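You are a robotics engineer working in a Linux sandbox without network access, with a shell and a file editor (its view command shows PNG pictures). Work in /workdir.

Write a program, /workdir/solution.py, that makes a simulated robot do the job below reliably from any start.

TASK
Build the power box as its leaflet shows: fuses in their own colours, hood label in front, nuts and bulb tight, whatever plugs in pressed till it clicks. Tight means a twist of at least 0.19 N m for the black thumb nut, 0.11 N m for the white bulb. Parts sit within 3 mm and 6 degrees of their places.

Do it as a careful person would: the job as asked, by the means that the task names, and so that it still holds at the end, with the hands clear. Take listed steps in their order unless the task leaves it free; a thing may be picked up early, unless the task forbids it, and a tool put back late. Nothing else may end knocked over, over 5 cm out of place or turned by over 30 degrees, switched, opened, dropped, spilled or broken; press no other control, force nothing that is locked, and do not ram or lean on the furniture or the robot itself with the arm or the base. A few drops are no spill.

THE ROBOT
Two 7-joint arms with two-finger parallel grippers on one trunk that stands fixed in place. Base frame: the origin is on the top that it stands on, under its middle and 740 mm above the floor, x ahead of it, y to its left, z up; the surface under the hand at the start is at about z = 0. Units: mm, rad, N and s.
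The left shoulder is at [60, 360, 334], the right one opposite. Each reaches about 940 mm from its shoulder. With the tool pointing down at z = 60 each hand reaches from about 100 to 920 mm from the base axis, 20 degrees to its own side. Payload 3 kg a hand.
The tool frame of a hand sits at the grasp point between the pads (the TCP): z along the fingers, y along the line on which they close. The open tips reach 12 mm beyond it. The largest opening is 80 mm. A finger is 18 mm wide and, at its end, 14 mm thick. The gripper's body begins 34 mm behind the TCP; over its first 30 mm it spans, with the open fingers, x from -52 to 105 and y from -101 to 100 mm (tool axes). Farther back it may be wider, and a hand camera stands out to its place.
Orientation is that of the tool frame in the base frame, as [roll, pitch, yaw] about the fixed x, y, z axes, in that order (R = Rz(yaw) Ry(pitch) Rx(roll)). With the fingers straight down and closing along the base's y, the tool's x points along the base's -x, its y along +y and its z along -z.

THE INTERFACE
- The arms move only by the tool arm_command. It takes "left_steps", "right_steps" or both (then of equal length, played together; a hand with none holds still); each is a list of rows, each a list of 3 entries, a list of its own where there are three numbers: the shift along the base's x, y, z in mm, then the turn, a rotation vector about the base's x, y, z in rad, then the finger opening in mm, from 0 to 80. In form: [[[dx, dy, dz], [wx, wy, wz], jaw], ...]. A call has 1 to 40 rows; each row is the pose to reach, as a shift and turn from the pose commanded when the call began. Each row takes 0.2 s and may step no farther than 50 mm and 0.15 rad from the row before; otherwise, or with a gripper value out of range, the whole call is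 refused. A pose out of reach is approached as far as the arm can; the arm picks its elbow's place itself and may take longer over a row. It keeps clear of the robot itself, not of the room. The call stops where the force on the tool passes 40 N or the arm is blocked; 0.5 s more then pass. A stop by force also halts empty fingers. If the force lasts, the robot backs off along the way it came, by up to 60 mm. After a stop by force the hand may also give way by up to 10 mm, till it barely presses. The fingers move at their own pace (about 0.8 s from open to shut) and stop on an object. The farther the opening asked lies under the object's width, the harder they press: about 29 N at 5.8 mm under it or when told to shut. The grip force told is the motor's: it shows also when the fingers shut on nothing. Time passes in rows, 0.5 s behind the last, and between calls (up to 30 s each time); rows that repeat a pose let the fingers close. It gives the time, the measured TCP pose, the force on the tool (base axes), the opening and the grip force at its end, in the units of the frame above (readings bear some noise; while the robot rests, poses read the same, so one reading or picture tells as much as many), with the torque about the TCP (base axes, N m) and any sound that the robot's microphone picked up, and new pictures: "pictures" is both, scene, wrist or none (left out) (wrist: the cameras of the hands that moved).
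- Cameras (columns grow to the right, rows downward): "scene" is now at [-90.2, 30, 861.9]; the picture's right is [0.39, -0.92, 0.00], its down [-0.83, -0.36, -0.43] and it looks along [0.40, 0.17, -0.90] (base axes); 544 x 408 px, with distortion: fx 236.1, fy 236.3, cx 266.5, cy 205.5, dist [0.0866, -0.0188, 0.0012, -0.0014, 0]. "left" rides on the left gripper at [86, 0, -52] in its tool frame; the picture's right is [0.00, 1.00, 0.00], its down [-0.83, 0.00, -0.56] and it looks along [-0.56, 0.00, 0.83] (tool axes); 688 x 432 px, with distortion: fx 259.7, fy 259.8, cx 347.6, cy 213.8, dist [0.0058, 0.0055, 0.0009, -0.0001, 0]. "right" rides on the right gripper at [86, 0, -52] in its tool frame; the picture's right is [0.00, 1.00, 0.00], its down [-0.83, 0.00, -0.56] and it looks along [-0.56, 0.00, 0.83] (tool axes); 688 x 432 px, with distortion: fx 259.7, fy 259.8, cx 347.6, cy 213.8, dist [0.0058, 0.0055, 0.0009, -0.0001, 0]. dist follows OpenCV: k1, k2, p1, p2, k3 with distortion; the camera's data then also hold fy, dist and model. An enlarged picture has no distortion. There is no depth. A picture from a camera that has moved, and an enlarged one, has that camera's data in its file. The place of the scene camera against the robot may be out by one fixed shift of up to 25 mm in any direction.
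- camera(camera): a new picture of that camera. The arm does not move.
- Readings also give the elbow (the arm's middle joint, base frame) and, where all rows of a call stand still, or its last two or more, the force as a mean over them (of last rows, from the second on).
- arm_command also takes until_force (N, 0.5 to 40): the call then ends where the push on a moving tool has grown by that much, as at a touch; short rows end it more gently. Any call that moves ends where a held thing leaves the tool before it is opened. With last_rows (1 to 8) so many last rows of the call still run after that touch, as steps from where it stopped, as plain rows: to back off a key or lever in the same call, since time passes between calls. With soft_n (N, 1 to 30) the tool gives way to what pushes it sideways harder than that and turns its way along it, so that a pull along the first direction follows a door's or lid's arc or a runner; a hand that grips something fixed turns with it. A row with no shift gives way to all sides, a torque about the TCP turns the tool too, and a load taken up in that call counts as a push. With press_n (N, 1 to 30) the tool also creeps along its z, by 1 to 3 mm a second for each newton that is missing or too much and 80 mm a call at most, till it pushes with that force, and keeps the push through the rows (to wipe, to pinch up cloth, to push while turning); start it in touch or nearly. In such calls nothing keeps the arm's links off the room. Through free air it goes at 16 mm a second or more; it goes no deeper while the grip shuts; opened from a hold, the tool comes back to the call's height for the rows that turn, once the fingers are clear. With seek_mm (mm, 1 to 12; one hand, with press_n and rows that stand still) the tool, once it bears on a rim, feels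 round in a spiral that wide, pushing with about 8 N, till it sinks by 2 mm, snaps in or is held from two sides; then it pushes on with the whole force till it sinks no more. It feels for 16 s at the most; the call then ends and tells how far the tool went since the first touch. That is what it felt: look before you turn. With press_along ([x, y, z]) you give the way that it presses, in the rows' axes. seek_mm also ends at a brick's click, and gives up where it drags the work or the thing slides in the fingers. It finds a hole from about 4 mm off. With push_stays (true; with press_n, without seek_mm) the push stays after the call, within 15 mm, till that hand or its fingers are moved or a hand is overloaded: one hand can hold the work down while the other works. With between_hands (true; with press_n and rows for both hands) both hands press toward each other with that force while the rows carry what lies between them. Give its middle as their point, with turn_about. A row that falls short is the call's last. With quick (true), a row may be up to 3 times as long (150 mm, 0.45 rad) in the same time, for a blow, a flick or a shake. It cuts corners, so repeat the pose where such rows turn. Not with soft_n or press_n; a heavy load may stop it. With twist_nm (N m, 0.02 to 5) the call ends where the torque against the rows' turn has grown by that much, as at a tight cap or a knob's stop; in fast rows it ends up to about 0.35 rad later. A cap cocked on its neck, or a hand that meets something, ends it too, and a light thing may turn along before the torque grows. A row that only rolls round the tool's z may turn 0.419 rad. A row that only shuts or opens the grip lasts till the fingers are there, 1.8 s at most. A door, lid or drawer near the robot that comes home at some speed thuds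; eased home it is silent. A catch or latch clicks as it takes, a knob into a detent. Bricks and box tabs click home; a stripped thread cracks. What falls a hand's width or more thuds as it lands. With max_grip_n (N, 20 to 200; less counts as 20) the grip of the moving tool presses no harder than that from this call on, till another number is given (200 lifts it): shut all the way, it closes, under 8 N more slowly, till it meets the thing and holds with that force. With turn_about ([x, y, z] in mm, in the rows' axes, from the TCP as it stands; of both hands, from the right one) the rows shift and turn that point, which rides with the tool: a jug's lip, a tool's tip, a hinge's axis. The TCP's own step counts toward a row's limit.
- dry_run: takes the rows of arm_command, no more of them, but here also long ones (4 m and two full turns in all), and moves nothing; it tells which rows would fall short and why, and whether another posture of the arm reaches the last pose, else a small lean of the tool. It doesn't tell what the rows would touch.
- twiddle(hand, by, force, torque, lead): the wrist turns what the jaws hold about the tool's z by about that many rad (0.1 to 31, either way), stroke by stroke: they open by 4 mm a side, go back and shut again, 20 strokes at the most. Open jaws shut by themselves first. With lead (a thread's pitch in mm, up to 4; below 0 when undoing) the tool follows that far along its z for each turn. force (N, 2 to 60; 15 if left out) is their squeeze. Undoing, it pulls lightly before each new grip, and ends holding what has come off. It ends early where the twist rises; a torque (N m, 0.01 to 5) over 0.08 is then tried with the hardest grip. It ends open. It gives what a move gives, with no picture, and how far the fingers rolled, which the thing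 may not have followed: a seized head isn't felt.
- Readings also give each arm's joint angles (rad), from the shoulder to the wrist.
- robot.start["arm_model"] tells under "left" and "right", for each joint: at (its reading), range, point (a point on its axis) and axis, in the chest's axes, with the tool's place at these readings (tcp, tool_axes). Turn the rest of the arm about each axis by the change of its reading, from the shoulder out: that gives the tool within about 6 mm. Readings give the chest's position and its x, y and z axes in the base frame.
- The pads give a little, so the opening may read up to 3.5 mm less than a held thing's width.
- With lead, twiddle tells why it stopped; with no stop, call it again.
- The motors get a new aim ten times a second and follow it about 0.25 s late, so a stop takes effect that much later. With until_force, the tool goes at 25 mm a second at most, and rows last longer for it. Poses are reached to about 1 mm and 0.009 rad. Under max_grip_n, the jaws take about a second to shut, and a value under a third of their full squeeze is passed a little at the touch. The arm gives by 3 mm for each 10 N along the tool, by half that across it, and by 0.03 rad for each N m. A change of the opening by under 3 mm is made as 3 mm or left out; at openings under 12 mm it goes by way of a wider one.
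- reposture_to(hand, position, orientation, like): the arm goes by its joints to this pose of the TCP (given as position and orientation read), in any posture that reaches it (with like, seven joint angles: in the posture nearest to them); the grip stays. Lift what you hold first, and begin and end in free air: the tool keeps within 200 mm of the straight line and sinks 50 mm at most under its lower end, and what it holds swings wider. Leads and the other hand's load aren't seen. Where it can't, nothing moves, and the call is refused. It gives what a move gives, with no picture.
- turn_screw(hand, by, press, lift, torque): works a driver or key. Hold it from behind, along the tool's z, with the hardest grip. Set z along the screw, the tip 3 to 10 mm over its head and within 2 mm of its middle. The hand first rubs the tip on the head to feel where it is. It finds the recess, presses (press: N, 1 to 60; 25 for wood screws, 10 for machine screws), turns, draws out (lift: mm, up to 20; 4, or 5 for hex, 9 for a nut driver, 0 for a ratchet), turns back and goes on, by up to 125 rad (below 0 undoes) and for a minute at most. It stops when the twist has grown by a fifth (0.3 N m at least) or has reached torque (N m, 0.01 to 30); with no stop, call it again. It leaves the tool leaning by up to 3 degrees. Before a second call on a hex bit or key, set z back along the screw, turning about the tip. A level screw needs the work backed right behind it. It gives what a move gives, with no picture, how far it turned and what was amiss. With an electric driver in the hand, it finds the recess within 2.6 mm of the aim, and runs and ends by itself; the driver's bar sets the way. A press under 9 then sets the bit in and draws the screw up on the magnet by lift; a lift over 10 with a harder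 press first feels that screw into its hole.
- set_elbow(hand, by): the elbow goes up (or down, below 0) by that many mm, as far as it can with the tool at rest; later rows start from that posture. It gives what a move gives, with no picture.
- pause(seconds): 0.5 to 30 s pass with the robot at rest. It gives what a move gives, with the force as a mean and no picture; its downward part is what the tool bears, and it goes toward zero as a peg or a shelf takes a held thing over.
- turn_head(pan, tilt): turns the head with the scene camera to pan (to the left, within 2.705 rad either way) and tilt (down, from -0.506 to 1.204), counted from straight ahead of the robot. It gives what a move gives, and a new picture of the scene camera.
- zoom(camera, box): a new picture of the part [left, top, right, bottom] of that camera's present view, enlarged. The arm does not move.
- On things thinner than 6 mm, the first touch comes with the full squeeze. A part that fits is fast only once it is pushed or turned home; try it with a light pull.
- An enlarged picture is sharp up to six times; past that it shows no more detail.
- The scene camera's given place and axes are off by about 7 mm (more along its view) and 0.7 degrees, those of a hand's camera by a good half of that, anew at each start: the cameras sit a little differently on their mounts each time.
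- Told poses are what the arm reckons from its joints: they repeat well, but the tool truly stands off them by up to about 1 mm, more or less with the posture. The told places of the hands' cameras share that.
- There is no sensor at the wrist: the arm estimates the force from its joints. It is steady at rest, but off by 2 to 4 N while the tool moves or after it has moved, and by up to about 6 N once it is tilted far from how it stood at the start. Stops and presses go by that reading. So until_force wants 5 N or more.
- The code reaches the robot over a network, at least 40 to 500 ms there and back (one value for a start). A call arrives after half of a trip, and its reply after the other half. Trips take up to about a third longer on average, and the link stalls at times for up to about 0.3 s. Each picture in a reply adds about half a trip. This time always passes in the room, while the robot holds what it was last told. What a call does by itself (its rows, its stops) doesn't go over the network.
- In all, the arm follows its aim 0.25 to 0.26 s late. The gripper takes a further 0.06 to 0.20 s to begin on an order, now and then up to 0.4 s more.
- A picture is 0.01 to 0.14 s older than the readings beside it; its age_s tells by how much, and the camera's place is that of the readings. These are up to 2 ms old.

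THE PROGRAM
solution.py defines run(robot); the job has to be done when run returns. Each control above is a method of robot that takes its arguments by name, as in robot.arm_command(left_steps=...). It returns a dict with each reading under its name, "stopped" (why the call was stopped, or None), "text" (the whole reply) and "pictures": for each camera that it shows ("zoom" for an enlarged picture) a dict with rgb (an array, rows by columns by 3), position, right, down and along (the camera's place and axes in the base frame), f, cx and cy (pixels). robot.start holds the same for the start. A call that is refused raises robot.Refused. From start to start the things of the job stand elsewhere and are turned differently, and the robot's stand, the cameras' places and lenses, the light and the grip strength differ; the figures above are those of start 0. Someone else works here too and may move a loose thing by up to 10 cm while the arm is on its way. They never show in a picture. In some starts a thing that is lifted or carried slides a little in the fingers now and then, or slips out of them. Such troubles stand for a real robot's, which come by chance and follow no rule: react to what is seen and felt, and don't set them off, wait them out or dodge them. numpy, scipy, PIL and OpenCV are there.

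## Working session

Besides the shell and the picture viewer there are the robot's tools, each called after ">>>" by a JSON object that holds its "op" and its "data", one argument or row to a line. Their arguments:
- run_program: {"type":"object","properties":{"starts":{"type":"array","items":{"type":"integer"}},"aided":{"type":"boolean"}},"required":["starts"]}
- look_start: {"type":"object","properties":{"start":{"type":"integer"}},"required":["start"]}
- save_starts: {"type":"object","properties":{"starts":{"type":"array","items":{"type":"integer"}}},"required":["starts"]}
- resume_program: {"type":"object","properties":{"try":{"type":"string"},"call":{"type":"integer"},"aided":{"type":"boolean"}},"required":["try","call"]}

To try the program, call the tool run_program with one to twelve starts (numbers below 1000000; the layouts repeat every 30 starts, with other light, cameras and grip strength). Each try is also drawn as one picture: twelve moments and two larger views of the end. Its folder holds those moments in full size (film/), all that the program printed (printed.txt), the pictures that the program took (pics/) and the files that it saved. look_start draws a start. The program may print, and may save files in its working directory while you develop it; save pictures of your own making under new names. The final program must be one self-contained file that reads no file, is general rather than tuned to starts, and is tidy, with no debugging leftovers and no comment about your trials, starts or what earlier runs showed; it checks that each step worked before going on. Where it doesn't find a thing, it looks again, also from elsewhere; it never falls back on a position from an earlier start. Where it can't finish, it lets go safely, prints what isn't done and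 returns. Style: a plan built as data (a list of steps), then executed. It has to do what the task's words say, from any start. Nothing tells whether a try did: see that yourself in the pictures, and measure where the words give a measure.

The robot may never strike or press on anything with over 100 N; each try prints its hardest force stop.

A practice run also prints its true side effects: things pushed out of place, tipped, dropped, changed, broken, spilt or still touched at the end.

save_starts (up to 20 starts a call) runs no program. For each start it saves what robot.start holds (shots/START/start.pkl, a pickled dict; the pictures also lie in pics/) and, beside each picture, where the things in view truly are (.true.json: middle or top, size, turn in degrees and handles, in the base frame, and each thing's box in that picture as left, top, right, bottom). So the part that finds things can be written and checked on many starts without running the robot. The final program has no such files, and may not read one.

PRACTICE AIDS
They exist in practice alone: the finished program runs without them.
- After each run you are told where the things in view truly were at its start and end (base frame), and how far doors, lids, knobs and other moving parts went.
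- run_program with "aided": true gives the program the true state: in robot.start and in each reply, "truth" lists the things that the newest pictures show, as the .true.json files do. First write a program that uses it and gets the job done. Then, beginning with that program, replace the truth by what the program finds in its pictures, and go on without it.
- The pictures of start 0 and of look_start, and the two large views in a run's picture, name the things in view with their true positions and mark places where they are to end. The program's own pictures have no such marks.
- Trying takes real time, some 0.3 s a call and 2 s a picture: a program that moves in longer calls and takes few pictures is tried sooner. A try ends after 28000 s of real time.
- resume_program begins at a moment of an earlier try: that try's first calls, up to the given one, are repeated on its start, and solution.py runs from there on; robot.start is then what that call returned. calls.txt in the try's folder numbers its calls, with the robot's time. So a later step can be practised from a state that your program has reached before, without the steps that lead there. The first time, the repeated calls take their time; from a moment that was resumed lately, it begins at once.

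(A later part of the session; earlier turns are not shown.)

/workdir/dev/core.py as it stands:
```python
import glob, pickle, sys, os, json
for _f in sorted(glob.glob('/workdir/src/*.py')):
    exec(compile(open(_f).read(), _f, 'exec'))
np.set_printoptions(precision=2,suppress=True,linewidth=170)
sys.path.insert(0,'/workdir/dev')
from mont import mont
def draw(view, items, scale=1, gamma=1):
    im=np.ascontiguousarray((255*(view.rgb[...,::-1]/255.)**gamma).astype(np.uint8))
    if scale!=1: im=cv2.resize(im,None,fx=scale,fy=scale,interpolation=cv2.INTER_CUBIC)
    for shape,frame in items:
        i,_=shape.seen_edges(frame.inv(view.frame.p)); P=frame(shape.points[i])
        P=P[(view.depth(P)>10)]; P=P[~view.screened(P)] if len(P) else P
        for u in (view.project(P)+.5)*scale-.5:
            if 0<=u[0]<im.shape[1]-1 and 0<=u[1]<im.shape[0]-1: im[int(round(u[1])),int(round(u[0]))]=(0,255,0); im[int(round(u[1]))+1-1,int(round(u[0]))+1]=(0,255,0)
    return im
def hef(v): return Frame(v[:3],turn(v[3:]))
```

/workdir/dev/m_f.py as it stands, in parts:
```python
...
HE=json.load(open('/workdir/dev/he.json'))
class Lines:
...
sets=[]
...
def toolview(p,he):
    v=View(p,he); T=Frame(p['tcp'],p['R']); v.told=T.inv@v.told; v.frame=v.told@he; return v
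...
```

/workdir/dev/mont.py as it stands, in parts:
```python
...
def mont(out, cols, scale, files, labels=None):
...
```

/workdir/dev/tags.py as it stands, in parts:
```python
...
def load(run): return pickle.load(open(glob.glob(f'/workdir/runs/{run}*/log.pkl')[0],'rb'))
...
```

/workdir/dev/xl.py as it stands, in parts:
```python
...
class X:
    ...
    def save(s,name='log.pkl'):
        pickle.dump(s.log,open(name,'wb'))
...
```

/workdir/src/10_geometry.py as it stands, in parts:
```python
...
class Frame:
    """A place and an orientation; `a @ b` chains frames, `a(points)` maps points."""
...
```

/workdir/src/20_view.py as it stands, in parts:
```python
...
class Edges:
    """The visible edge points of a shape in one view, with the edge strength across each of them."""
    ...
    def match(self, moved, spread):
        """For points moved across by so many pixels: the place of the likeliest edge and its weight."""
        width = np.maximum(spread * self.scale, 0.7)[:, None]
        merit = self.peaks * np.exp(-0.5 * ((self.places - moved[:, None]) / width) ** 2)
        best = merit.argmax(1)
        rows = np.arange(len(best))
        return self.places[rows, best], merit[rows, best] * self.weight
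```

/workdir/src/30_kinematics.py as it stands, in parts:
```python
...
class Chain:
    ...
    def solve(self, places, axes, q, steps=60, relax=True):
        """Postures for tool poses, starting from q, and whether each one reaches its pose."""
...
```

```bash
cd /workdir && cat dev/m_f.py dev/m_he.py dev/m_ch.py dev/pfit.py dev/tags.py dev/mont.py; cat dev/he.json | head -c 1500; ls runs; cat solution.py
```

```text
from core import *
from tags import load; from pfit import hep
from scipy.optimize import least_squares
HE=json.load(open('/workdir/dev/he.json'))
class Lines:
    def __init__(s,corners,pairs,spacing=.5,like=None):
        s.corners=np.array(corners,float); pairs=np.array(pairs)
        span=s.corners[pairs[:,1]]-s.corners[pairs[:,0]]
        n=np.maximum(2,np.linalg.norm(span,axis=1)/spacing).astype(int); s.e=np.repeat(np.arange(len(pairs)),n)
        s.ends=pairs[s.e]; s.part=np.concatenate([np.linspace(.08,.92,k) for k in n])
        s.points=s.corners[s.ends[:,0]]+span[s.e]*s.part[:,None]; s.tangents=unit(span)[s.e]; s.weight=np.ones(len(s.e))
    def seen_edges(s,eye): return np.arange(len(s.points)),None
sets=[]
for run,h in [(k[:-4],'left') if k.endswith('left') else (k[:-5],'right') for k in HE if k not in('006_start1right','008_start7right')]:
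    f=[p for p in load(run) if p['tag']=='jaw' and p['hand']==h and 'dist' not in p]
    if f: sets.append((run+h,f))
def toolview(p,he):
    v=View(p,he); T=Frame(p['tcp'],p['R']); v.told=T.inv@v.told; v.frame=v.told@he; return v
if __name__=='__main__':
    for k,f in sets: print(k,toolview(f[0],Frame()).told,[p['w'] for p in f])
    f=dict(sets)['009_start21left']; he=hep(HE['009_start21left']); v0=toolview(f[3],he); v8=toolview(f[1],he)
    pts={'A':((1145,631),(402,661)),'B':((1160,760),(478,790)),'C':((1147,761),(468,791)),'D':((1136,847),(409,877)),'F':((1187,631),(444,661)),'G':((1211,761),(529,791)),'H':((1222,761),(545,791)),'K':((1232,956),(654,986))}
    for n,(a,b) in pts.items():
        A=0;B=0
        for v,u,dy in((v0,np.array(a)-(688,560),0),(v8,np.array(b)-(0,560),40)):
            d=v.rays(u.astype(float)); M=np.eye(3)-np.outer(d,d); A=A+M; B=B+M@(v.frame.p-dy*Y)
        print(n,np.linalg.solve(A,B))
    for n,u,x in (('I',(1287,940),10.4),('J',(1376,935),10.4),('L',(1284,956),10.4),('M',(1219,968),8),('E',(1074,847),-9)):
        d=v0.rays((np.array(u)-(688,560)).astype(float)); print(n,v0.frame.p+d*(x-v0.frame.p[0])/d[0])
from pfit import *
from tags import load
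import m_ch
CH=json.load(open('/workdir/dev/ch.json'))
CH.update(bl=288.2,bw=143.9,bh=14,rl=276.5,rw=132.5,rh=22,ril=268.2,riw=124.1,cx=-40,cl=120,cw=94,ch=32,px=40,py=26,wr=16.6,pd=72,pr=6.9,ph=81.5,sr=3,sh=100.5,tr=2.8,fx=78,fy=42,fl=36,fw=18,fh=30,fs=8.5,fsl=8.9,fsw=2.5,ex=78,el=32.1,eh=30,es=8,et=8,esl=7.1,esw=2.5,gx=119.2,gl=11.4,gw=57,gh=29.8,gsl=2.5,gsw=48.6)
def truth(s,name,k=0):
    t=[t for t in json.load(open(f'/workdir/shots/{s%30}/pics/000_scene.true.json'))['things'] if name in t['name']][k]; return np.array(t['centre']),t['yaw']
def handeye(run,h,extra=()):
    s=int(run.split('start')[1]); L=[p for p in load(run) if p['tag']=='ch' and p['hand']==h]
    c,yw=truth(s,'chassis'); P={**CH,**six('h',0,0,0,0,0,0),**six('o',c[0],c[1],0,0,0,yw)}
    pics=[(p,lambda P:(hep(P),[('c',posep(P,'o'))],[])) for p in L]
    free=list(six('h',*[0]*6))+['ox','oy','oc']
    P=pfit(P,free,m_ch.scene,pics,sched=(8,6,4,3,2,1),sig={'ha':.4,'hb':.4,'hc':.4},verbose=False)
    P=pfit(P,free+['oz','oa','ob']+list(extra),m_ch.scene,pics,sched=(1,.5,.25,.15,.1))
    return {k:P[k] for k in six('h',*[0]*6)}
if __name__=='__main__':
    HE={}
    for run,h in (('006_start1','right'),('006_start1','left'),('006_start2','right'),('006_start4','right')):
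        print(run,h); HE[run+h]=handeye(run,h,('gx','gh','ph','sh'))
    json.dump(HE,open('/workdir/dev/he.json','w'))
from pfit import *
L=[p for p in pickle.load(open('/workdir/runs/005_start0/log.pkl','rb')) if 'dist' not in p and p['tag']!='jaw']
P=dict(**six('h',-.48,4.6,2.08,-.02,-.395,-.288),**six('o',252,179,0,0,0,-95),
 bl=290,bw=146,bh=8,rl=277,rw=133,rh=22,ril=269,riw=125,cx=-41,cl=124,cw=98,ch=32,px=41,py=27,wr=17,dr=8,dz=10,
 pd=72,pr=8,ph=80,sr=4,sh=101,tr=2.5,fx=80,fy=44,fl=36,fw=18,fh=28,fs=8,fsl=9,fsw=2.5,
 ex=80,el=32,eh=28,es=8,et=8,esl=7,esw=2.5,gx=120,gl=12,gw=58,gh=28,gsl=2.5,gsw=49)
def scene(P):
    g=lambda *a:[P[k] for k in a]; p=type('p',(),P)
    s=[block(0,0,p.bl,p.bw,0,p.bh,'grey',3),slot(0,0,p.rl,p.rw,p.rh,2),slot(0,0,p.ril,p.riw,p.rh),
       block(p.cx,0,p.cl,p.cw,p.bh,p.ch,'black',3)]
    for i in(-1,0,1):
        for j in(-1,1): s+=[circle(p.cx+i*p.px,j*p.py,p.wr,p.ch)]
    for i in(-1,1):
        x=p.cx+i*p.pd
        s+=[lathe(x,0,[(p.pr,p.bh),(p.pr,p.ph)],'black'),lathe(x,0,[(p.sr,p.ph),(p.sr,p.sh-1.5),(p.tr,p.sh)],'steel')]
        s+=[block(p.fx,i*p.fy,p.fl,p.fw,p.bh,p.fh,'red',2)]+[slot(p.fx+j*p.fs,i*p.fy,p.fsl,p.fsw,p.fh) for j in(-1,1)]
        s+=[slot(p.ex+j*p.es,i*p.et,p.esl,p.esw,p.eh) for j in(-1,1)]
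    s+=[block(p.ex,0,p.el,p.el,p.bh,p.eh,'white',2),block(p.gx,0,p.gl,p.gw,p.bh,p.gh,'black'),slot(p.gx,0,p.gsl,p.gsw,p.gh)]
    d=[circle(p.cx+i*p.px,j*p.py,p.dr,p.dz) for i in(-1,0,1) for j in(-1,1)]
    return {'c':s}
pics=[(p,lambda P:(hep(P),[('c',posep(P,'o'))],[])) for p in L]
if __name__=='__main__':
    free=[k for k in P if k not in('oa','ob','oz','dr','dz')]
    P=pfit(P,free,scene,pics,sig={'ha':.5,'hb':.5,'hc':.5,'hz':2})
    P=pfit(P,free+['oa','ob','oz'],scene,pics,sched=(1,.5,.25,.15,.1))
    show(P,scene,[pics[i] for i in(0,2,3,12)],'/workdir/dev/v/a.png',2)
    json.dump(P,open('/workdir/dev/ch.json','w'))
"""development: parametric fit of shape dimensions, poses and hand-eye offsets"""
from core import *
def pfit(P, free, scene, pics, sched=(3,2,1.2,.7,.4,.25,.15,.1), sig={}, verbose=True):
    """P: dict of params. scene(P)-> dict key->list of solids ; pics: list of (picture, fn(P)->(correction, [(key, frame)], screens))"""
    P=dict(P); P0=dict(P)
    for spread in sched:
        shapes={k:Shape(s,1.0) for k,s in scene(P).items()}
        obs=[]
        for pic,fn in pics:
            he,items,scr=fn(P); v=View(pic,he); v.screens=scr
            v._tones=pic.setdefault('_t',v.tones) if '_t' not in pic else pic['_t']
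            for j,(k,fr) in enumerate(items):
                e=Edges(shapes[k],fr,v,spread*2.5,[(shapes[k2],f2) for j2,(k2,f2) in enumerate(items) if j2!=j])
                if len(e.index): obs.append((v,fn,j,k,e))
        def pred(Q):
            cs={k:np.vstack([s.rings.reshape(-1,3) for s in ss]) for k,ss in scene(Q).items()}
            out=[]
            for v,fn,j,k,e in obs:
                he,items,_=fn(Q); v.frame=v.told@he; sh=shapes[k]
                en=sh.ends[e.index]; t=sh.part[e.index,None]
                pts=items[j][1](cs[k][en[:,0]]*(1-t)+cs[k][en[:,1]]*t)
                out.append(((v.project(pts)-e.pixels)*e.across).sum(1))
            return np.concatenate(out)
        J=np.stack([pred({**P,n:P[n]+.01})*100 for n in free],1)
        d=np.zeros(len(free)); cut=np.cumsum([len(o[-1].index) for o in obs])[:-1]
        pr=np.array([1/sig.get(n,5)**2 for n in free]); off=np.array([P[n]-P0[n] for n in free])
        for it in range(6):
            m=[o[-1].match(mv,spread) for o,mv in zip(obs,np.split(J@d,cut))]
            t=np.concatenate([a for a,b in m]); w=np.concatenate([b for a,b in m])
            H=J.T@(J*w[:,None])/10+np.diag(pr); d=np.linalg.solve(H,J.T@(w*t)/10-pr*off)
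        for n,x in zip(free,d): P[n]+=x
        r=t-J@d
    sd=np.sqrt(np.diag(np.linalg.inv(H)))
    if verbose:
        print('rms px %.2f'%np.sqrt((w*r*r).sum()/w.sum()),'support %.2f'%w.mean())
        print(', '.join('%s=%.2f%s'%(n,P[n],'' if s<.15 else '(±%.1f)'%s) for n,s in zip(free,sd)))
    return P
def hep(P,h='h'): return Frame([P[h+k] for k in 'xyz'],turn(np.radians([P[h+k] for k in 'abc'])))
def posep(P,o): return Frame([P[o+k] for k in 'xyz'],about(Z,P[o+'c'])@about(Y,P[o+'b'])@about(X,P[o+'a']))
def six(o,*v): return dict(zip([o+k for k in 'xyzabc'],v))
def show(P,scene,pics,out,cols=3,scale=1,gamma=.7):
    shapes={k:Shape(s,.7) for k,s in scene(P).items()}; ims=[]
    for pic,fn in pics:
        he,items,scr=fn(P); v=View(pic,he); v.screens=scr
        ims.append(draw(v,[(shapes[k],f) for k,f in items],scale,gamma))
    mont(out,cols,1,ims)
from core import *
def load(run): return pickle.load(open(glob.glob(f'/workdir/runs/{run}*/log.pkl')[0],'rb'))
if __name__=='__main__':
    ims=[];lab=[]
    for a in sys.argv[3:]:
        run,tag=a.split(':'); L=load(run)
        for i,p in enumerate(L):
            if p['tag']==tag: ims.append(p['rgb'][...,::-1].copy()); lab.append(f'{run}:{i} {tag}')
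    mont('/workdir/dev/v/a.png',int(sys.argv[1]),float(sys.argv[2]),ims,lab)
#!/usr/bin/env python3
"""mont.py out cols scale files... : montage"""
import sys, cv2, numpy as np, os
def mont(out, cols, scale, files, labels=None):
    ims=[]
    for i,f in enumerate(files):
        im=cv2.imread(f) if isinstance(f,str) else f.copy()
        if scale!=1: im=cv2.resize(im,None,fx=scale,fy=scale,interpolation=cv2.INTER_CUBIC if scale>1 else cv2.INTER_AREA)
        lab=labels[i] if labels else (os.path.basename(f)[:-4] if isinstance(f,str) else str(i))
        cv2.putText(im,lab,(3,14),0,.45,(0,0,0),3);cv2.putText(im,lab,(3,14),0,.45,(0,255,255),1)
        ims.append(im)
    h=max(i.shape[0] for i in ims);w=max(i.shape[1] for i in ims)
    rows=(len(ims)+cols-1)//cols
    M=np.zeros((rows*h,cols*w,3),np.uint8)
    for k,im in enumerate(ims):
        M[k//cols*h:k//cols*h+im.shape[0],k%cols*w:k%cols*w+im.shape[1]]=im
    cv2.imwrite(out,M)
if __name__=='__main__':
    mont(sys.argv[1],int(sys.argv[2]),float(sys.argv[3]),sys.argv[4:])
{"006_start1right": {"hx": -1.5105910764534805, "hy": -1.8872953733363693, "hz": 8.482485799309313, "ha": -0.746001710315683, "hb": -0.3017867935300506, "hc": -0.3366912399462967}, "006_start1left": {"hx": -4.71790748603642, "hy": -2.8358412627692617, "hz": 6.565147671938427, "ha": -0.22493899423823352, "hb": 0.02709526169474684, "hc": 0.04984891856551329}, "006_start2right": {"hx": 1.14781853037799, "hy": 0.9326037925638851, "hz": -0.8029086797007936, "ha": 0.17252961595704006, "hb": 0.17593029527005324, "hc": -0.08678275679439014}, "006_start4right": {"hx": -2.642455459956106, "hy": 4.215559021323162, "hz": -0.3283093822203537, "ha": -0.049090630928554764, "hb": -0.24559925374098512, "hc": -0.0557600338203985}, "007_start16right": {"hx": 0.7610876859154104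, "hy": 2.0028023929437695, "hz": 7.877796229558069, "ha": -0.23883616206241098, "hb": 0.09018380432662355, "hc": 0.14992521457513142}, "008_start7left": {"hx": -0.0692855753048006, "hy": 2.844419174805592, "hz": 4.085877075776137, "ha": -0.2462973665128428, "hb": 0.2723940960274742, "hc": -0.3634243564616693}, "008_start7right": {"hx": 1.5464687272840119, "hy": 6.259063413060006, "hz": 4.760528007001542, "ha": -0.19290353922468437, "hb": -0.3597359839214564, "hc": 0.1312879208706432}, "008_start23left": {"hx": -2.5541619208970188, "hy": -1.4962799566413771, "hz": -6.844050592087069, "ha": 0.1895255138174152, "hb": 0.3743220787577429, "hc": 0.02854323015731191}, "008_start23right": {"hx": 0.4535609334005954, "hy": -2.35316003_start2
004_start2
005_start0
006_start1
006_start2
006_start4
007_start16
008_start21
008_start23
008_start29
008_start7
009_start21
import sys; sys.path.insert(0,'/workdir/dev')
from xl import *
def run(robot):
    x=X(robot); s,T=layout(robot)
    for h,k in (('left',1),('right',-1)):
        x.go(h,d=[-40,0,380-x.pose(h)[0][2]]); 
    for h,k in (('left',1),('right',-1)):
        rp(x,h,np.array([300,620*k,400.]),down(45*k)); fingers(x,h)
    chassis_views(x,'left',T); rp(x,'left',np.array([300,620,400.]),down(45))
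    h='right'; chassis_views(x,h,T)
    if s==29:
        for P,R in (([250,0,150],down(180,-30)),([130,-130,170],down(110,-25)),([130,130,170],down(230,-25)),([250,0,300],down(180,-30))):
            if rp(x,h,np.array(P,float),R): x.zoom_at(h,[30,0,100],300,'mast')
        rp(x,h,np.array([300,-60,200.]),down(100))
        for P,R in (([200,-50,180],down(250,-10)),([280,-150,180],down(210,-10))):
            if rp(x,h,np.array(P,float),R): x.cam(h,'mast')
        survey(x,h,np.array([165,-65,15.]),130,'bulb',dist=230)
    if s==21:
        survey(x,h,thing(T,'red fuse')[0],60,'fuse',dist=220)
        survey(x,h,thing(T,'plug')[0],60,'plug',dist=220)
        survey(x,h,np.array([345,-365,20.]),130,'bulb',dist=220)
        survey(x,h,np.array([432,-246,15.]),230,'rack',dist=260)
        survey(x,h,thing(T,'relay')[0],60,'relay',dist=220,offs=(15,15,15,15))
        survey(x,h,thing(T,'nut')[0],50,'nut',dist=220,offs=(0,5,0,15))
    if s==23:
        survey(x,h,thing(T,'red fuse')[0],60,'fuse',dist=220)
        survey(x,h,thing(T,'blue fuse')[0],70,'blue',dist=220)
    if s==7:
        survey(x,h,thing(T,'bulb')[0]+[40,60,0]*0+[0,0,0] if 0 else thing(T,'bulb')[0],100,'bulb',dist=260,offs=(15,15,15,15))
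    x.save()
```

View /workdir/start0/pics/000_scene.png

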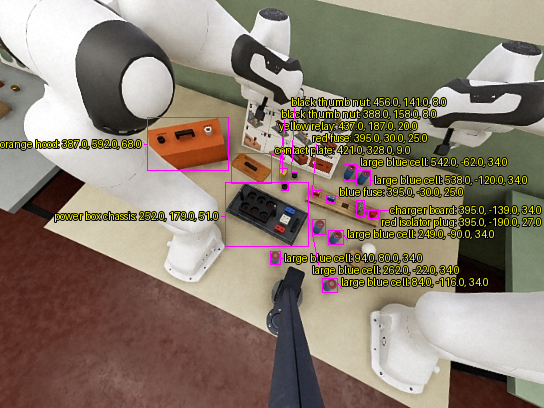

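```bash
cd /workdir/dev && python -c "
from tags import *
import collections
for r in sorted(os.listdir('/workdir/runs')):
    try: L=load(r)
    except Exception as e: print(r,'none'); continue
    print(r,dict(collections.Counter((p['tag'],p['hand'][0]) for p in L)))
"; rm -f v/a.png; python -c "
from tags import *
L=[p for p in load('009_start21') if p['tag']=='jaw' and p['hand']=='left']
mont('v/a.png',3,.8,[p['rgb'][...,::-1].copy() for p in L],[str(p['w']) for p in L])
"; cat /workdir/shots/0/pics/000_scene.true.json | head -c 1200
```

```text
003_start2 none
004_start2 none
005_start0 {('wide', 'l'): 7, ('', 'l'): 21, ('jaw', 'l'): 8}
006_start1 {('jaw', 'r'): 7, ('plug', 'r'): 4, ('bulb', 'r'): 4, ('ch', 'r'): 8, ('jaw', 'l'): 7, ('ch', 'l'): 8, ('plate', 'l'): 4, ('hood', 'l'): 10}
006_start2 {('jaw', 'r'): 7, ('ch', 'r'): 8, ('blue fuse', 'r'): 4, ('relay', 'r'): 4, ('board', 'r'): 4, ('plug', 'r'): 4, ('rack', 'r'): 4, ('bulb_w', 'r'): 4, ('bulb', 'r'): 4, ('cell', 'r'): 4, ('lying', 'r'): 3}
006_start4 {('jaw', 'r'): 7, ('ch', 'r'): 8, ('blue fuse', 'r'): 4, ('relay', 'r'): 4, ('plug', 'r'): 4}
007_start16 {('jaw', 'r'): 7, ('ch', 'r'): 8, ('mast', 'r'): 2, ('leaf', 'r'): 3, ('hand', 'r'): 6}
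008_start21 none
008_start23 {('jaw', 'l'): 7, ('jaw', 'r'): 7, ('ch', 'l'): 8, ('ch', 'r'): 8, ('fuse', 'r'): 4, ('blue', 'r'): 4}
008_start29 {('jaw', 'l'): 7, ('jaw', 'r'): 7, ('ch', 'l'): 8, ('ch', 'r'): 8, ('mast', 'r'): 5, ('bulb', 'r'): 4}
008_start7 {('jaw', 'l'): 7, ('jaw', 'r'): 7, ('ch', 'l'): 8, ('ch', 'r'): 8, ('bulb', 'r'): 4}
009_start21 {('jaw', 'l'): 7, ('jaw', 'r'): 7, ('ch', 'l'): 8, ('ch', 'r'): 8, ('fuse', 'r'): 4, ('plug', 'r'): 4, ('bulb', 'r'): 4, ('rack', 'r'): 4, ('relay', 'r'): 4, ('nut', 'r'): 4}
{"time_s": 0.0, "things": [{"name": "power box chassis", "centre": [252.0, 179.0, 51.0], "size": [290.0, 146.0, 101.0], "yaw": -95.0, "tilt": 0, "foot_top_z": [0.0, 101.0], "box": [225, 182, 308, 246]}, {"name": "large blue cell", "centre": [94.0, 80.0, 34.0], "size": [32.0, 32.0, 68.0], "yaw": -170.0, "tilt": 0, "foot_top_z": [0.0, 68.0], "box": [270, 251, 280, 264]}, {"name": "large blue cell", "centre": [262.0, -22.0, 34.0], "size": [32.0, 32.0, 68.0], "yaw": 94.0, "tilt": 0, "foot_top_z": [0.0, 68.0], "box": [312, 219, 325, 234]}, {"name": "large blue cell", "centre": [249.0, -90.0, 34.0], "size": [32.0, 32.0, 68.0], "yaw": 104.0, "tilt": 0, "foot_top_z": [0.0, 68.0], "box": [328, 230, 343, 244]}, {"name": "large blue cell", "centre": [538.0, -120.0, 34.0], "size": [32.0, 32.0, 68.0], "yaw": 176.0, "tilt": 0, "foot_top_z": [0.0, 68.0], "box": [356, 170, 370, 185]}, {"name": "large blue cell", "centre": [84.0, -116.0, 34.0], "size": [32.0, 32.0, 68.0], "yaw": -70.0, "tilt": 0, "foot_top_z": [0.0, 68.0], "box": [322, 278, 337, 292]}, {"name": "large blue cell", "centre": [542.0, -62.0, 34.0], "size": [32.0, 32.0, 68.0], "yaw": 120.0, "tilt": 0, "foot_top_z": [0.0, 68.0], "box": [
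```

View /workdir/dev/v/a.png

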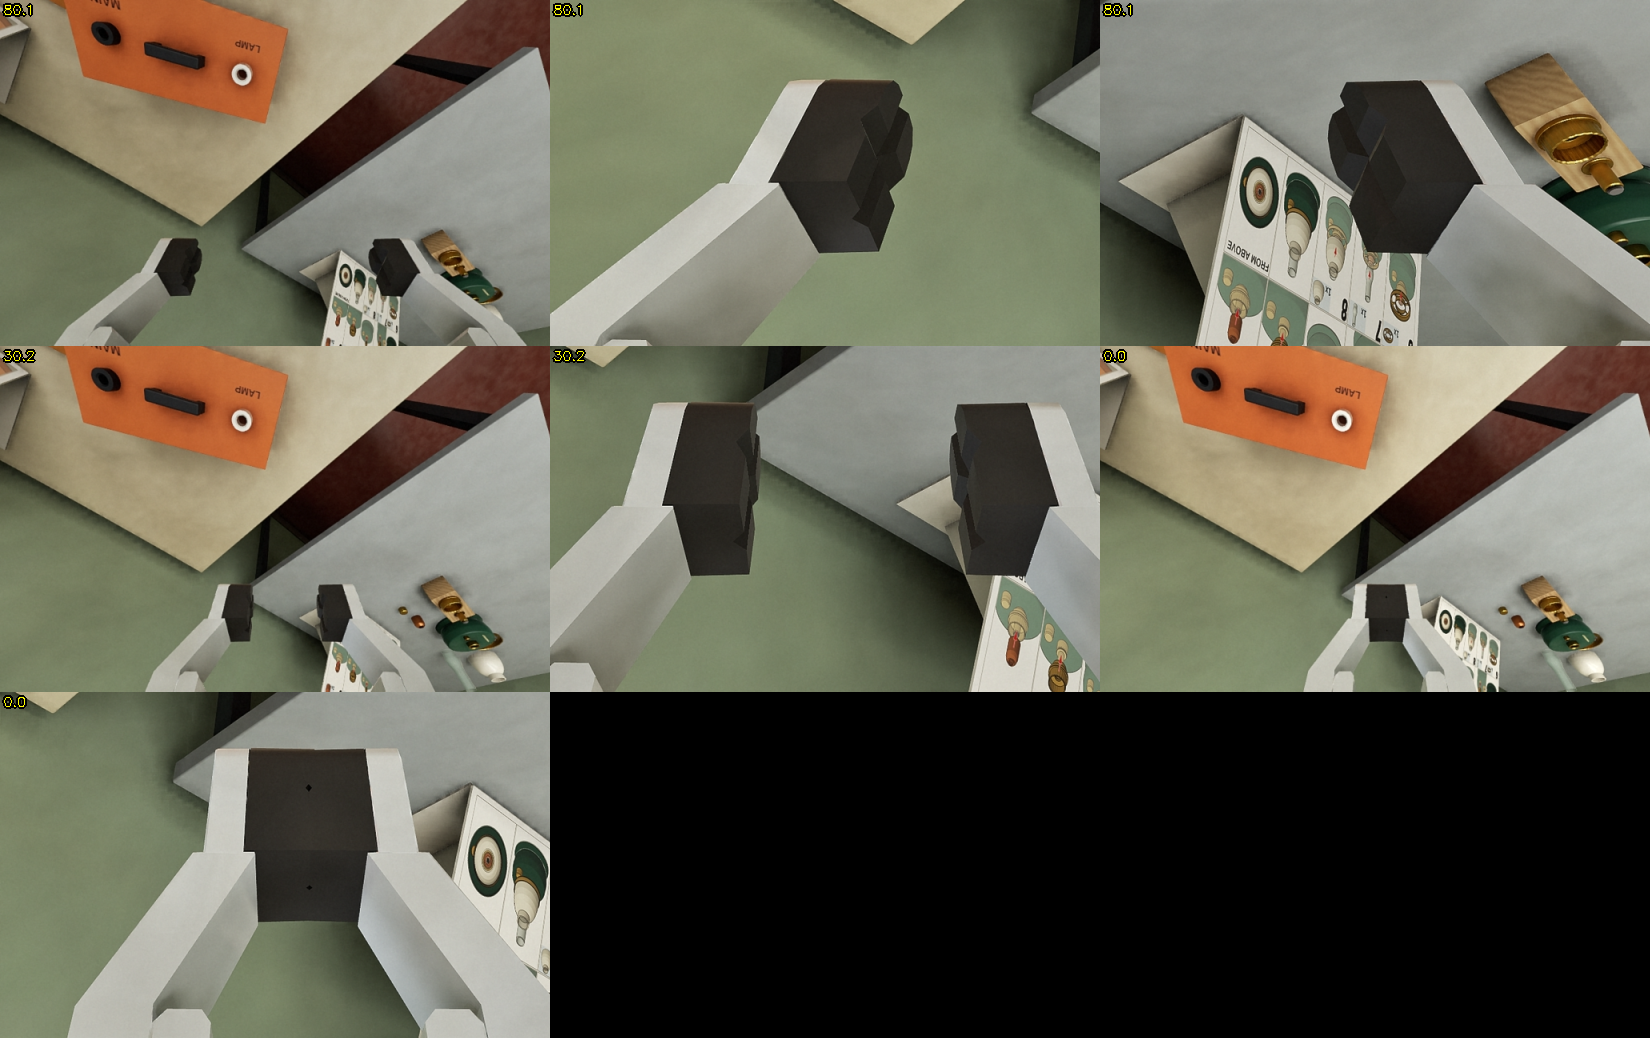

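```bash
cd /workdir/dev && cat > m_f2.py <<'EOF'
from m_f import *
import scipy.sparse as sp
names='A B C D F G H K L I J E T'.split()
C0=np.array([(9.1,8.55,9.1),(9.5,8.3,-6.3),(9.9,7.0,-6.6),(-7.2,7.0,-6.4),(9.1,13.3,9.1),(9.35,13.2,-6.3),(10.2,14.1,-6.8),(11.4,11.6,-23.2),(11,15.9,-22.8),(10.4,16.4,-21.7),(10.4,23.6,-21.3),(-8,0.3,-6),(9.1,0.5,9.1)],float)
PAIRS=[(names.index(a),names.index(b)) for a,b in ('AB','TF','FG','CD','DE','CI','HJ','KL','BG')]
def fingers(C,w):
    return Lines(np.vstack([C+(0,w/2,0),(C+(0,w/2,0))*(1,-1,1)]),PAIRS+[(a+len(C),b+len(C)) for a,b in PAIRS])
def fit(C,hes,freeC,sched,prior=None,use=None):
    hes=[np.array(h,float) for h in hes]; C=C.copy(); nC=C.size
    for spread in sched:
        obs=[]
        for i,(k,f) in enumerate(sets):
            for p in f:
                if use and not use(p): continue
                v=toolview(p,hef(hes[i])); 
                if '_t' not in p: p['_t']=v.tones
                v._tones=p['_t']
                L=fingers(C,p['w']); e=Edges(L,Frame(),v,spread*2.5)
                if not len(e.index): continue
                J=np.zeros((len(e.index),nC+6*len(sets)))
                en=L.ends[e.index]; t=L.part[e.index]; sg=np.where(en[:,0]>=len(C),-1,1); sl=e.slope*np.c_[np.ones(len(sg)),sg,np.ones(len(sg))]
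                r=np.arange(len(t))
                for a in range(3):
                    np.add.at(J,(r,en[:,0]%len(C)*3+a),sl[:,a]*(1-t)); np.add.at(J,(r,en[:,1]%len(C)*3+a),sl[:,a]*t)
                if not freeC: J[:,:nC]=0
                J[:,nC+6*i:nC+6*i+3]=-e.slope@v.told.R
                J[:,nC+6*i+3:nC+6*i+6]=-np.cross(e.points-v.frame.p,e.slope)@v.told.R
                obs.append((e,J,i,L.e[e.index]%len(PAIRS)))
        J=np.vstack([o[1] for o in obs]); cut=np.cumsum([len(o[0].index) for o in obs])[:-1]
        sig=np.r_[np.full(nC,1.),np.tile([5,5,5,.006,.006,.006] if prior is None else [.15,.15,.15,.0005,.0005,.0005],len(sets))]
        off=np.r_[(C-C0).ravel()*freeC,(np.array(hes)-(0 if prior is None else np.array(prior))).ravel()]
        d=np.zeros(J.shape[1])
        for it in range(6):
            m=[o[0].match(mv,spread) for o,mv in zip(obs,np.split(J@d,cut))]
            t=np.concatenate([a for a,b in m]); w=np.concatenate([b for a,b in m])
            H=J.T@(J*w[:,None])/10+np.diag(sig**-2.); d=np.linalg.solve(H,J.T@(w*t)/10-off/sig**2)
        C+=d[:nC].reshape(-1,3); hes=[h+x for h,x in zip(hes,d[nC:].reshape(-1,6))]; r=t-J@d
    ln=np.concatenate([o[3] for o in obs])
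    print('rms',np.sqrt((w*r*r).sum()/w.sum()),[(names[PAIRS[j][0]]+names[PAIRS[j][1]],round(w[ln==j].mean(),2),round(np.sqrt((w*r*r)[ln==j].sum()/w[ln==j].sum()),2)) for j in range(len(PAIRS))])
    return C,hes
ref=[np.r_[[HE[k]['h'+a] for a in 'xyz'],np.radians([HE[k]['h'+a] for a in 'abc'])] for k,f in sets]
def rep(hes):
    for (k,f),a,b in zip(sets,hes,ref):
        told=toolview(f[0],Frame()).told; D=told@hef(a)@(told@hef(b)).inv
        print(k.ljust(18),(a-b)[:3],np.degrees((a-b)[3:]),'at tcp',D.p,'at +60',D([0,0,60])-[0,0,60])
if __name__=='__main__':
    C,hes=fit(C0,ref,1,(1,.6,.4,.25,.15,.1,.1),ref); print(dict(zip(names,C.round(2).tolist()))); rep(hes)
    C,hes=fit(C,hes,0,(.3,.15,.1,.1,.1)); rep(hes)
    np.save('fingerC.npy',C)
    ims=[]
    for i in (0,5,9):
        for p in sets[i][1][::3]+sets[i][1][1:2]:
            ims.append(draw(toolview(p,hef(hes[i])),[(fingers(C,p['w']),Frame())],1,.7))
    mont('v/a.png',3,.8,ims)
EOF
rm -f v/a.png; time python m_f2.py
```

```text
rms 0.5321016858355764 [('AB', np.float64(0.53), np.float64(0.56)), ('TF', np.float64(0.65), np.float64(0.56)), ('FG', np.float64(0.43), np.float64(0.56)), ('CD', np.float64(0.54), np.float64(0.54)), ('DE', np.float64(0.79), np.float64(0.47)), ('CI', np.float64(0.43), np.float64(0.47)), ('HJ', np.float64(0.65), np.float64(0.46)), ('KL', np.float64(0.55), np.float64(0.86)), ('BG', np.float64(0.09), np.float64(0.63))]
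{'A': [10.85, 8.1, 9.12], 'B': [11.03, 8.03, -7.38], 'C': [11.06, 6.69, -7.57], 'D': [-5.52, 6.71, -7.52], 'F': [10.8, 12.9, 7.88], 'G': [10.97, 12.91, -7.53], 'H': [10.99, 13.8, -6.9], 'K': [12.6, 12.05, -24.01], 'L': [11.53, 16.15, -23.61], 'I': [12.41, 15.1, -22.26], 'J': [12.42, 22.31, -21.84], 'E': [-6.79, -0.02, -6.74], 'T': [8.86, 0.54, 9.12]}
006_start1left     [ 0.13 -0.42  0.32] [ 0.03  0.03 -0.01] at tcp [0.2  0.18 0.55] at +60 [0.23 0.2  0.55]
006_start2right    [ 0.28  0.36 -0.22] [-0.03  0.03  0.03] at tcp [-0.2   0.31 -0.42] at +60 [-0.23  0.36 -0.42]
006_start4right    [-0.31  0.11  0.34] [ 0.01 -0.    0.01] at tcp [-0.28 -0.31  0.23] at +60 [-0.27 -0.31  0.23]
007_start16right   [-0.66  0.22  0.29] [-0.01  0.01  0.01] at tcp [-0.35 -0.66  0.1 ] at +60 [-0.37 -0.64  0.1 ]
008_start7left     [ 0.03 -0.65  0.2 ] [0.04 0.05 0.02] at tcp [0.45 0.09 0.58] at +60 [0.49 0.15 0.58]
008_start23left    [ 0.21  0.43 -0.55] [-0.03  0.02  0.  ] at tcp [-0.08  0.24 -0.75] at +60 [-0.11  0.26 -0.75]
008_start23right   [-0.62 -0.38  0.6 ] [ 0.04 -0.04 -0.  ] at tcp [ 0.01 -0.68  0.77] at +60 [ 0.04 -0.72  0.77]
008_start29left    [ 0.09  0.5  -1.01] [-0.05 -0.    0.06] at tcp [ 0.11  0.04 -1.19] at +60 [ 0.05  0.08 -1.19]
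008_start29right   [ 0.55  0.06 -0.15] [-0.01  0.01  0.02] at tcp [ 0.03  0.56 -0.18] at +60 [ 0.02  0.58 -0.18]
009_start21left    [-0.14 -0.03 -0.62] [-0.01 -0.02 -0.  ] at tcp [ 0.36 -0.17 -0.52] at +60 [ 0.34 -0.18 -0.52]
009_start21right   [0.39 0.   1.17] [ 0.03  0.   -0.05] at tcp [-0.63  0.43  1.02] at +60 [-0.6   0.4   1.02]
rms 0.4036224782125682 [('AB', np.float64(0.58), np.float64(0.47)), ('TF', np.float64(0.67), np.float64(0.53)), ('FG', np.float64(0.5), np.float64(0.4)), ('CD', np.float64(0.65), np.float64(0.28)), ('DE', np.float64(0.87), np.float64(0.36)), ('CI', np.float64(0.46), np.float64(0.36)), ('HJ', np.float64(0.7), np.float64(0.29)), ('KL', np.float64(0.66), np.float64(0.69)), ('BG', np.float64(0.09), np.float64(0.57))]
006_start1left     [-0.04 -0.29  0.27] [ 0.13  0.12 -0.05] at tcp [0.2  0.18 0.57] at +60 [0.33 0.26 0.57]
006_start2right    [ 0.35  0.29 -0.18] [-0.09  0.03  0.1 ] at tcp [-0.22  0.32 -0.44] at +60 [-0.31  0.4  -0.44]
006_start4right    [-0.54  0.21  0.35] [ 0.07  0.12 -0.03] at tcp [-0.3  -0.31  0.27] at +60 [-0.22 -0.23  0.27]
007_start16right   [-1.05  0.09  0.42] [-0.12  0.23 -0.07] at tcp [-0.41 -0.67  0.13] at +60 [-0.53 -0.51  0.13]
008_start7left     [-0.28 -0.68  0.23] [ 0.02  0.24 -0.02] at tcp [0.44 0.1  0.6 ] at +60 [0.46 0.3  0.6 ]
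008_start23left    [ 0.26  0.61 -0.71] [ 0.1  -0.    0.02] at tcp [-0.02  0.24 -0.78] at +60 [ 0.08  0.26 -0.78]
008_start23right   [-0.52 -0.47  0.84] [-0.05 -0.16 -0.03] at tcp [-0.13 -0.74  0.88] at +60 [-0.18 -0.89  0.88]
008_start29left    [ 0.46  0.47 -1.08] [-0.06 -0.18  0.21] at tcp [ 0.15  0.05 -1.24] at +60 [ 0.09  0.03 -1.24]
008_start29right   [ 1.1   0.02 -0.16] [-0.03 -0.25  0.16] at tcp [ 0.05  0.58 -0.2 ] at +60 [ 0.01  0.46 -0.2 ]
009_start21left    [-0.67 -0.4  -1.19] [-0.13  0.19 -0.33] at tcp [ 0.91 -0.15 -0.95] at +60 [ 0.77 -0.17 -0.95]
009_start21right   [ 0.36 -0.13  1.43] [-0.1  -0.01 -0.11] at tcp [-0.78  0.43  1.1 ] at +60 [-0.89  0.36  1.1 ]Traceback (most recent call last):
  File "/workdir/dev/m_f2.py", line 53, in <module>
    ims.append(draw(toolview(p,hef(hes[i])),[(fingers(C,p['w']),Frame())],1,.7))
               ~~~~^^^^^^^^^^^^^^^^^^^^^^^^^^^^^^^^^^^^^^^^^^^^^^^^^^^^^^^^^^^^
  File "/workdir/dev/core.py", line 14, in draw
    if 0<=u[0]<im.shape[1]-1 and 0<=u[1]<im.shape[0]-1: im[int(round(u[1])),int(round(u[0]))]=(0,255,0); im[int(round(u[1]))+1-1,int(round(u[0]))+1]=(0,255,0)
                                                                                                         ~~^^^^^^^^^^^^^^^^^^^^^^^^^^^^^^^^^^^^^^^^^
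IndexError: index 688 is out of bounds for axis 1 with size 688

real	0m2.462s
user	0m3.712s
sys	0m0.400s
```

View /workdir/dev/v/a.png

```text
The path /workdir/dev/v/a.png does not exist. Please provide a valid path.
```

```bash
cd /workdir/dev && sed -i 's/if 0<=u\[0\]<im.shape\[1\]-1 and/if 0<=u[0]<im.shape[1]-2 and/' core.py && cat > t.py <<'EOF'
from m_f2 import *
use=lambda p:p['w']>5
C,hes=fit(C0,ref,1,(1,.6,.4,.25,.15,.1,.1),ref,use); print(dict(zip(names,C.round(2).tolist()))); 
C,hes=fit(C,hes,0,(.3,.15,.1,.1,.1),None,use); rep(hes)
print([[p['w'] for p in f] for k,f in sets])
np.save('fingerC.npy',C)
ims=[]
for i in (0,5,9):
    for p in sets[i][1][1:]:
        ims.append(draw(toolview(p,hef(hes[i])),[(fingers(C,p['w']),Frame())],1,.7))
mont('v/a.png',3,.8,ims)
EOF
rm -f v/a.png; time python t.py
```

```text
rms 0.4886769339687333 [('AB', np.float64(0.81), np.float64(0.52)), ('TF', np.float64(0.63), np.float64(0.55)), ('FG', np.float64(0.66), np.float64(0.52)), ('CD', np.float64(0.85), np.float64(0.48)), ('DE', np.float64(0.84), np.float64(0.38)), ('CI', np.float64(0.61), np.float64(0.47)), ('HJ', np.float64(0.77), np.float64(0.41)), ('KL', np.float64(0.71), np.float64(0.61)), ('BG', np.float64(0.05), np.float64(0.67))]
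{'A': [9.0, 9.37, 9.1], 'B': [9.11, 9.32, -6.4], 'C': [9.12, 7.94, -6.42], 'D': [-7.87, 7.97, -6.38], 'F': [8.98, 14.2, 9.36], 'G': [9.14, 14.25, -6.38], 'H': [9.14, 15.41, -6.13], 'K': [11.39, 11.62, -23.57], 'L': [10.88, 15.91, -23.32], 'I': [10.52, 16.61, -21.57], 'J': [10.41, 24.06, -21.03], 'E': [-7.94, 0.29, -6.15], 'T': [8.05, 0.59, 9.77]}
rms 0.3706131769983655 [('AB', np.float64(0.88), np.float64(0.44)), ('TF', np.float64(0.67), np.float64(0.51)), ('FG', np.float64(0.71), np.float64(0.45)), ('CD', np.float64(0.96), np.float64(0.22)), ('DE', np.float64(0.93), np.float64(0.21)), ('CI', np.float64(0.66), np.float64(0.35)), ('HJ', np.float64(0.84), np.float64(0.24)), ('KL', np.float64(0.79), np.float64(0.48)), ('BG', np.float64(0.05), np.float64(0.46))]
006_start1left     [-0.07 -0.52  0.42] [ 0.06  0.08 -0.02] at tcp [0.24 0.07 0.72] at +60 [0.31 0.13 0.72]
006_start2right    [ 0.35  0.26 -0.27] [-0.08  0.04  0.09] at tcp [-0.14  0.35 -0.49] at +60 [-0.23  0.43 -0.49]
006_start4right    [-0.29  0.35  0.19] [ 0.12 -0.01  0.04] at tcp [-0.28 -0.32  0.14] at +60 [-0.15 -0.3   0.14]
007_start16right   [-1.01  0.11  0.5 ] [-0.1   0.22 -0.07] at tcp [-0.45 -0.65  0.21] at +60 [-0.55 -0.5   0.21]
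008_start7left     [ 0.21 -0.58  0.25] [0.06 0.03 0.09] at tcp [0.39 0.2  0.62] at +60 [0.45 0.28 0.62]
008_start23left    [ 0.13  0.52 -0.93] [0.08 0.02 0.01] at tcp [ 0.17  0.16 -0.94] at +60 [ 0.25  0.19 -0.94]
008_start23right   [-0.77 -0.63  0.9 ] [-0.09 -0.05 -0.1 ] at tcp [-0.06 -0.77  0.97] at +60 [-0.15 -0.88  0.97]
008_start29left    [ 0.46  0.5  -0.99] [-0.06 -0.21  0.23] at tcp [ 0.08 -0.01 -1.18] at +60 [ 0.02 -0.06 -1.18]
008_start29right   [ 0.8   0.02 -0.28] [-0.04 -0.11  0.08] at tcp [ 0.1   0.56 -0.3 ] at +60 [ 0.06  0.51 -0.3 ]
009_start21left    [-0.68 -0.44 -1.16] [-0.15  0.15 -0.31] at tcp [ 0.91 -0.23 -0.93] at +60 [ 0.75 -0.28 -0.93]
009_start21right   [ 0.3  -0.24  1.41] [-0.12  0.   -0.12] at tcp [-0.69  0.4   1.12] at +60 [-0.81  0.33  1.12]
[[80.0, 80.0, 29.6, 0.0], [79.9, 79.9, 30.2, 0.0], [79.9, 79.9, 29.9, 0.0], [80.0, 80.0, 29.9, 0.0], [79.9, 79.9, 29.5, 0.0], [79.9, 79.9, 29.6, 0.0], [79.9, 79.9, 30.3, 0.0], [80.0, 80.0, 29.6, 0.0], [80.0, 80.0, 29.9, 0.0], [80.1, 80.1, 30.2, 0.0], [80.1, 80.1, 29.9, 0.0]]
real	0m1.961s
user	0m2.795s
sys	0m0.356s
```

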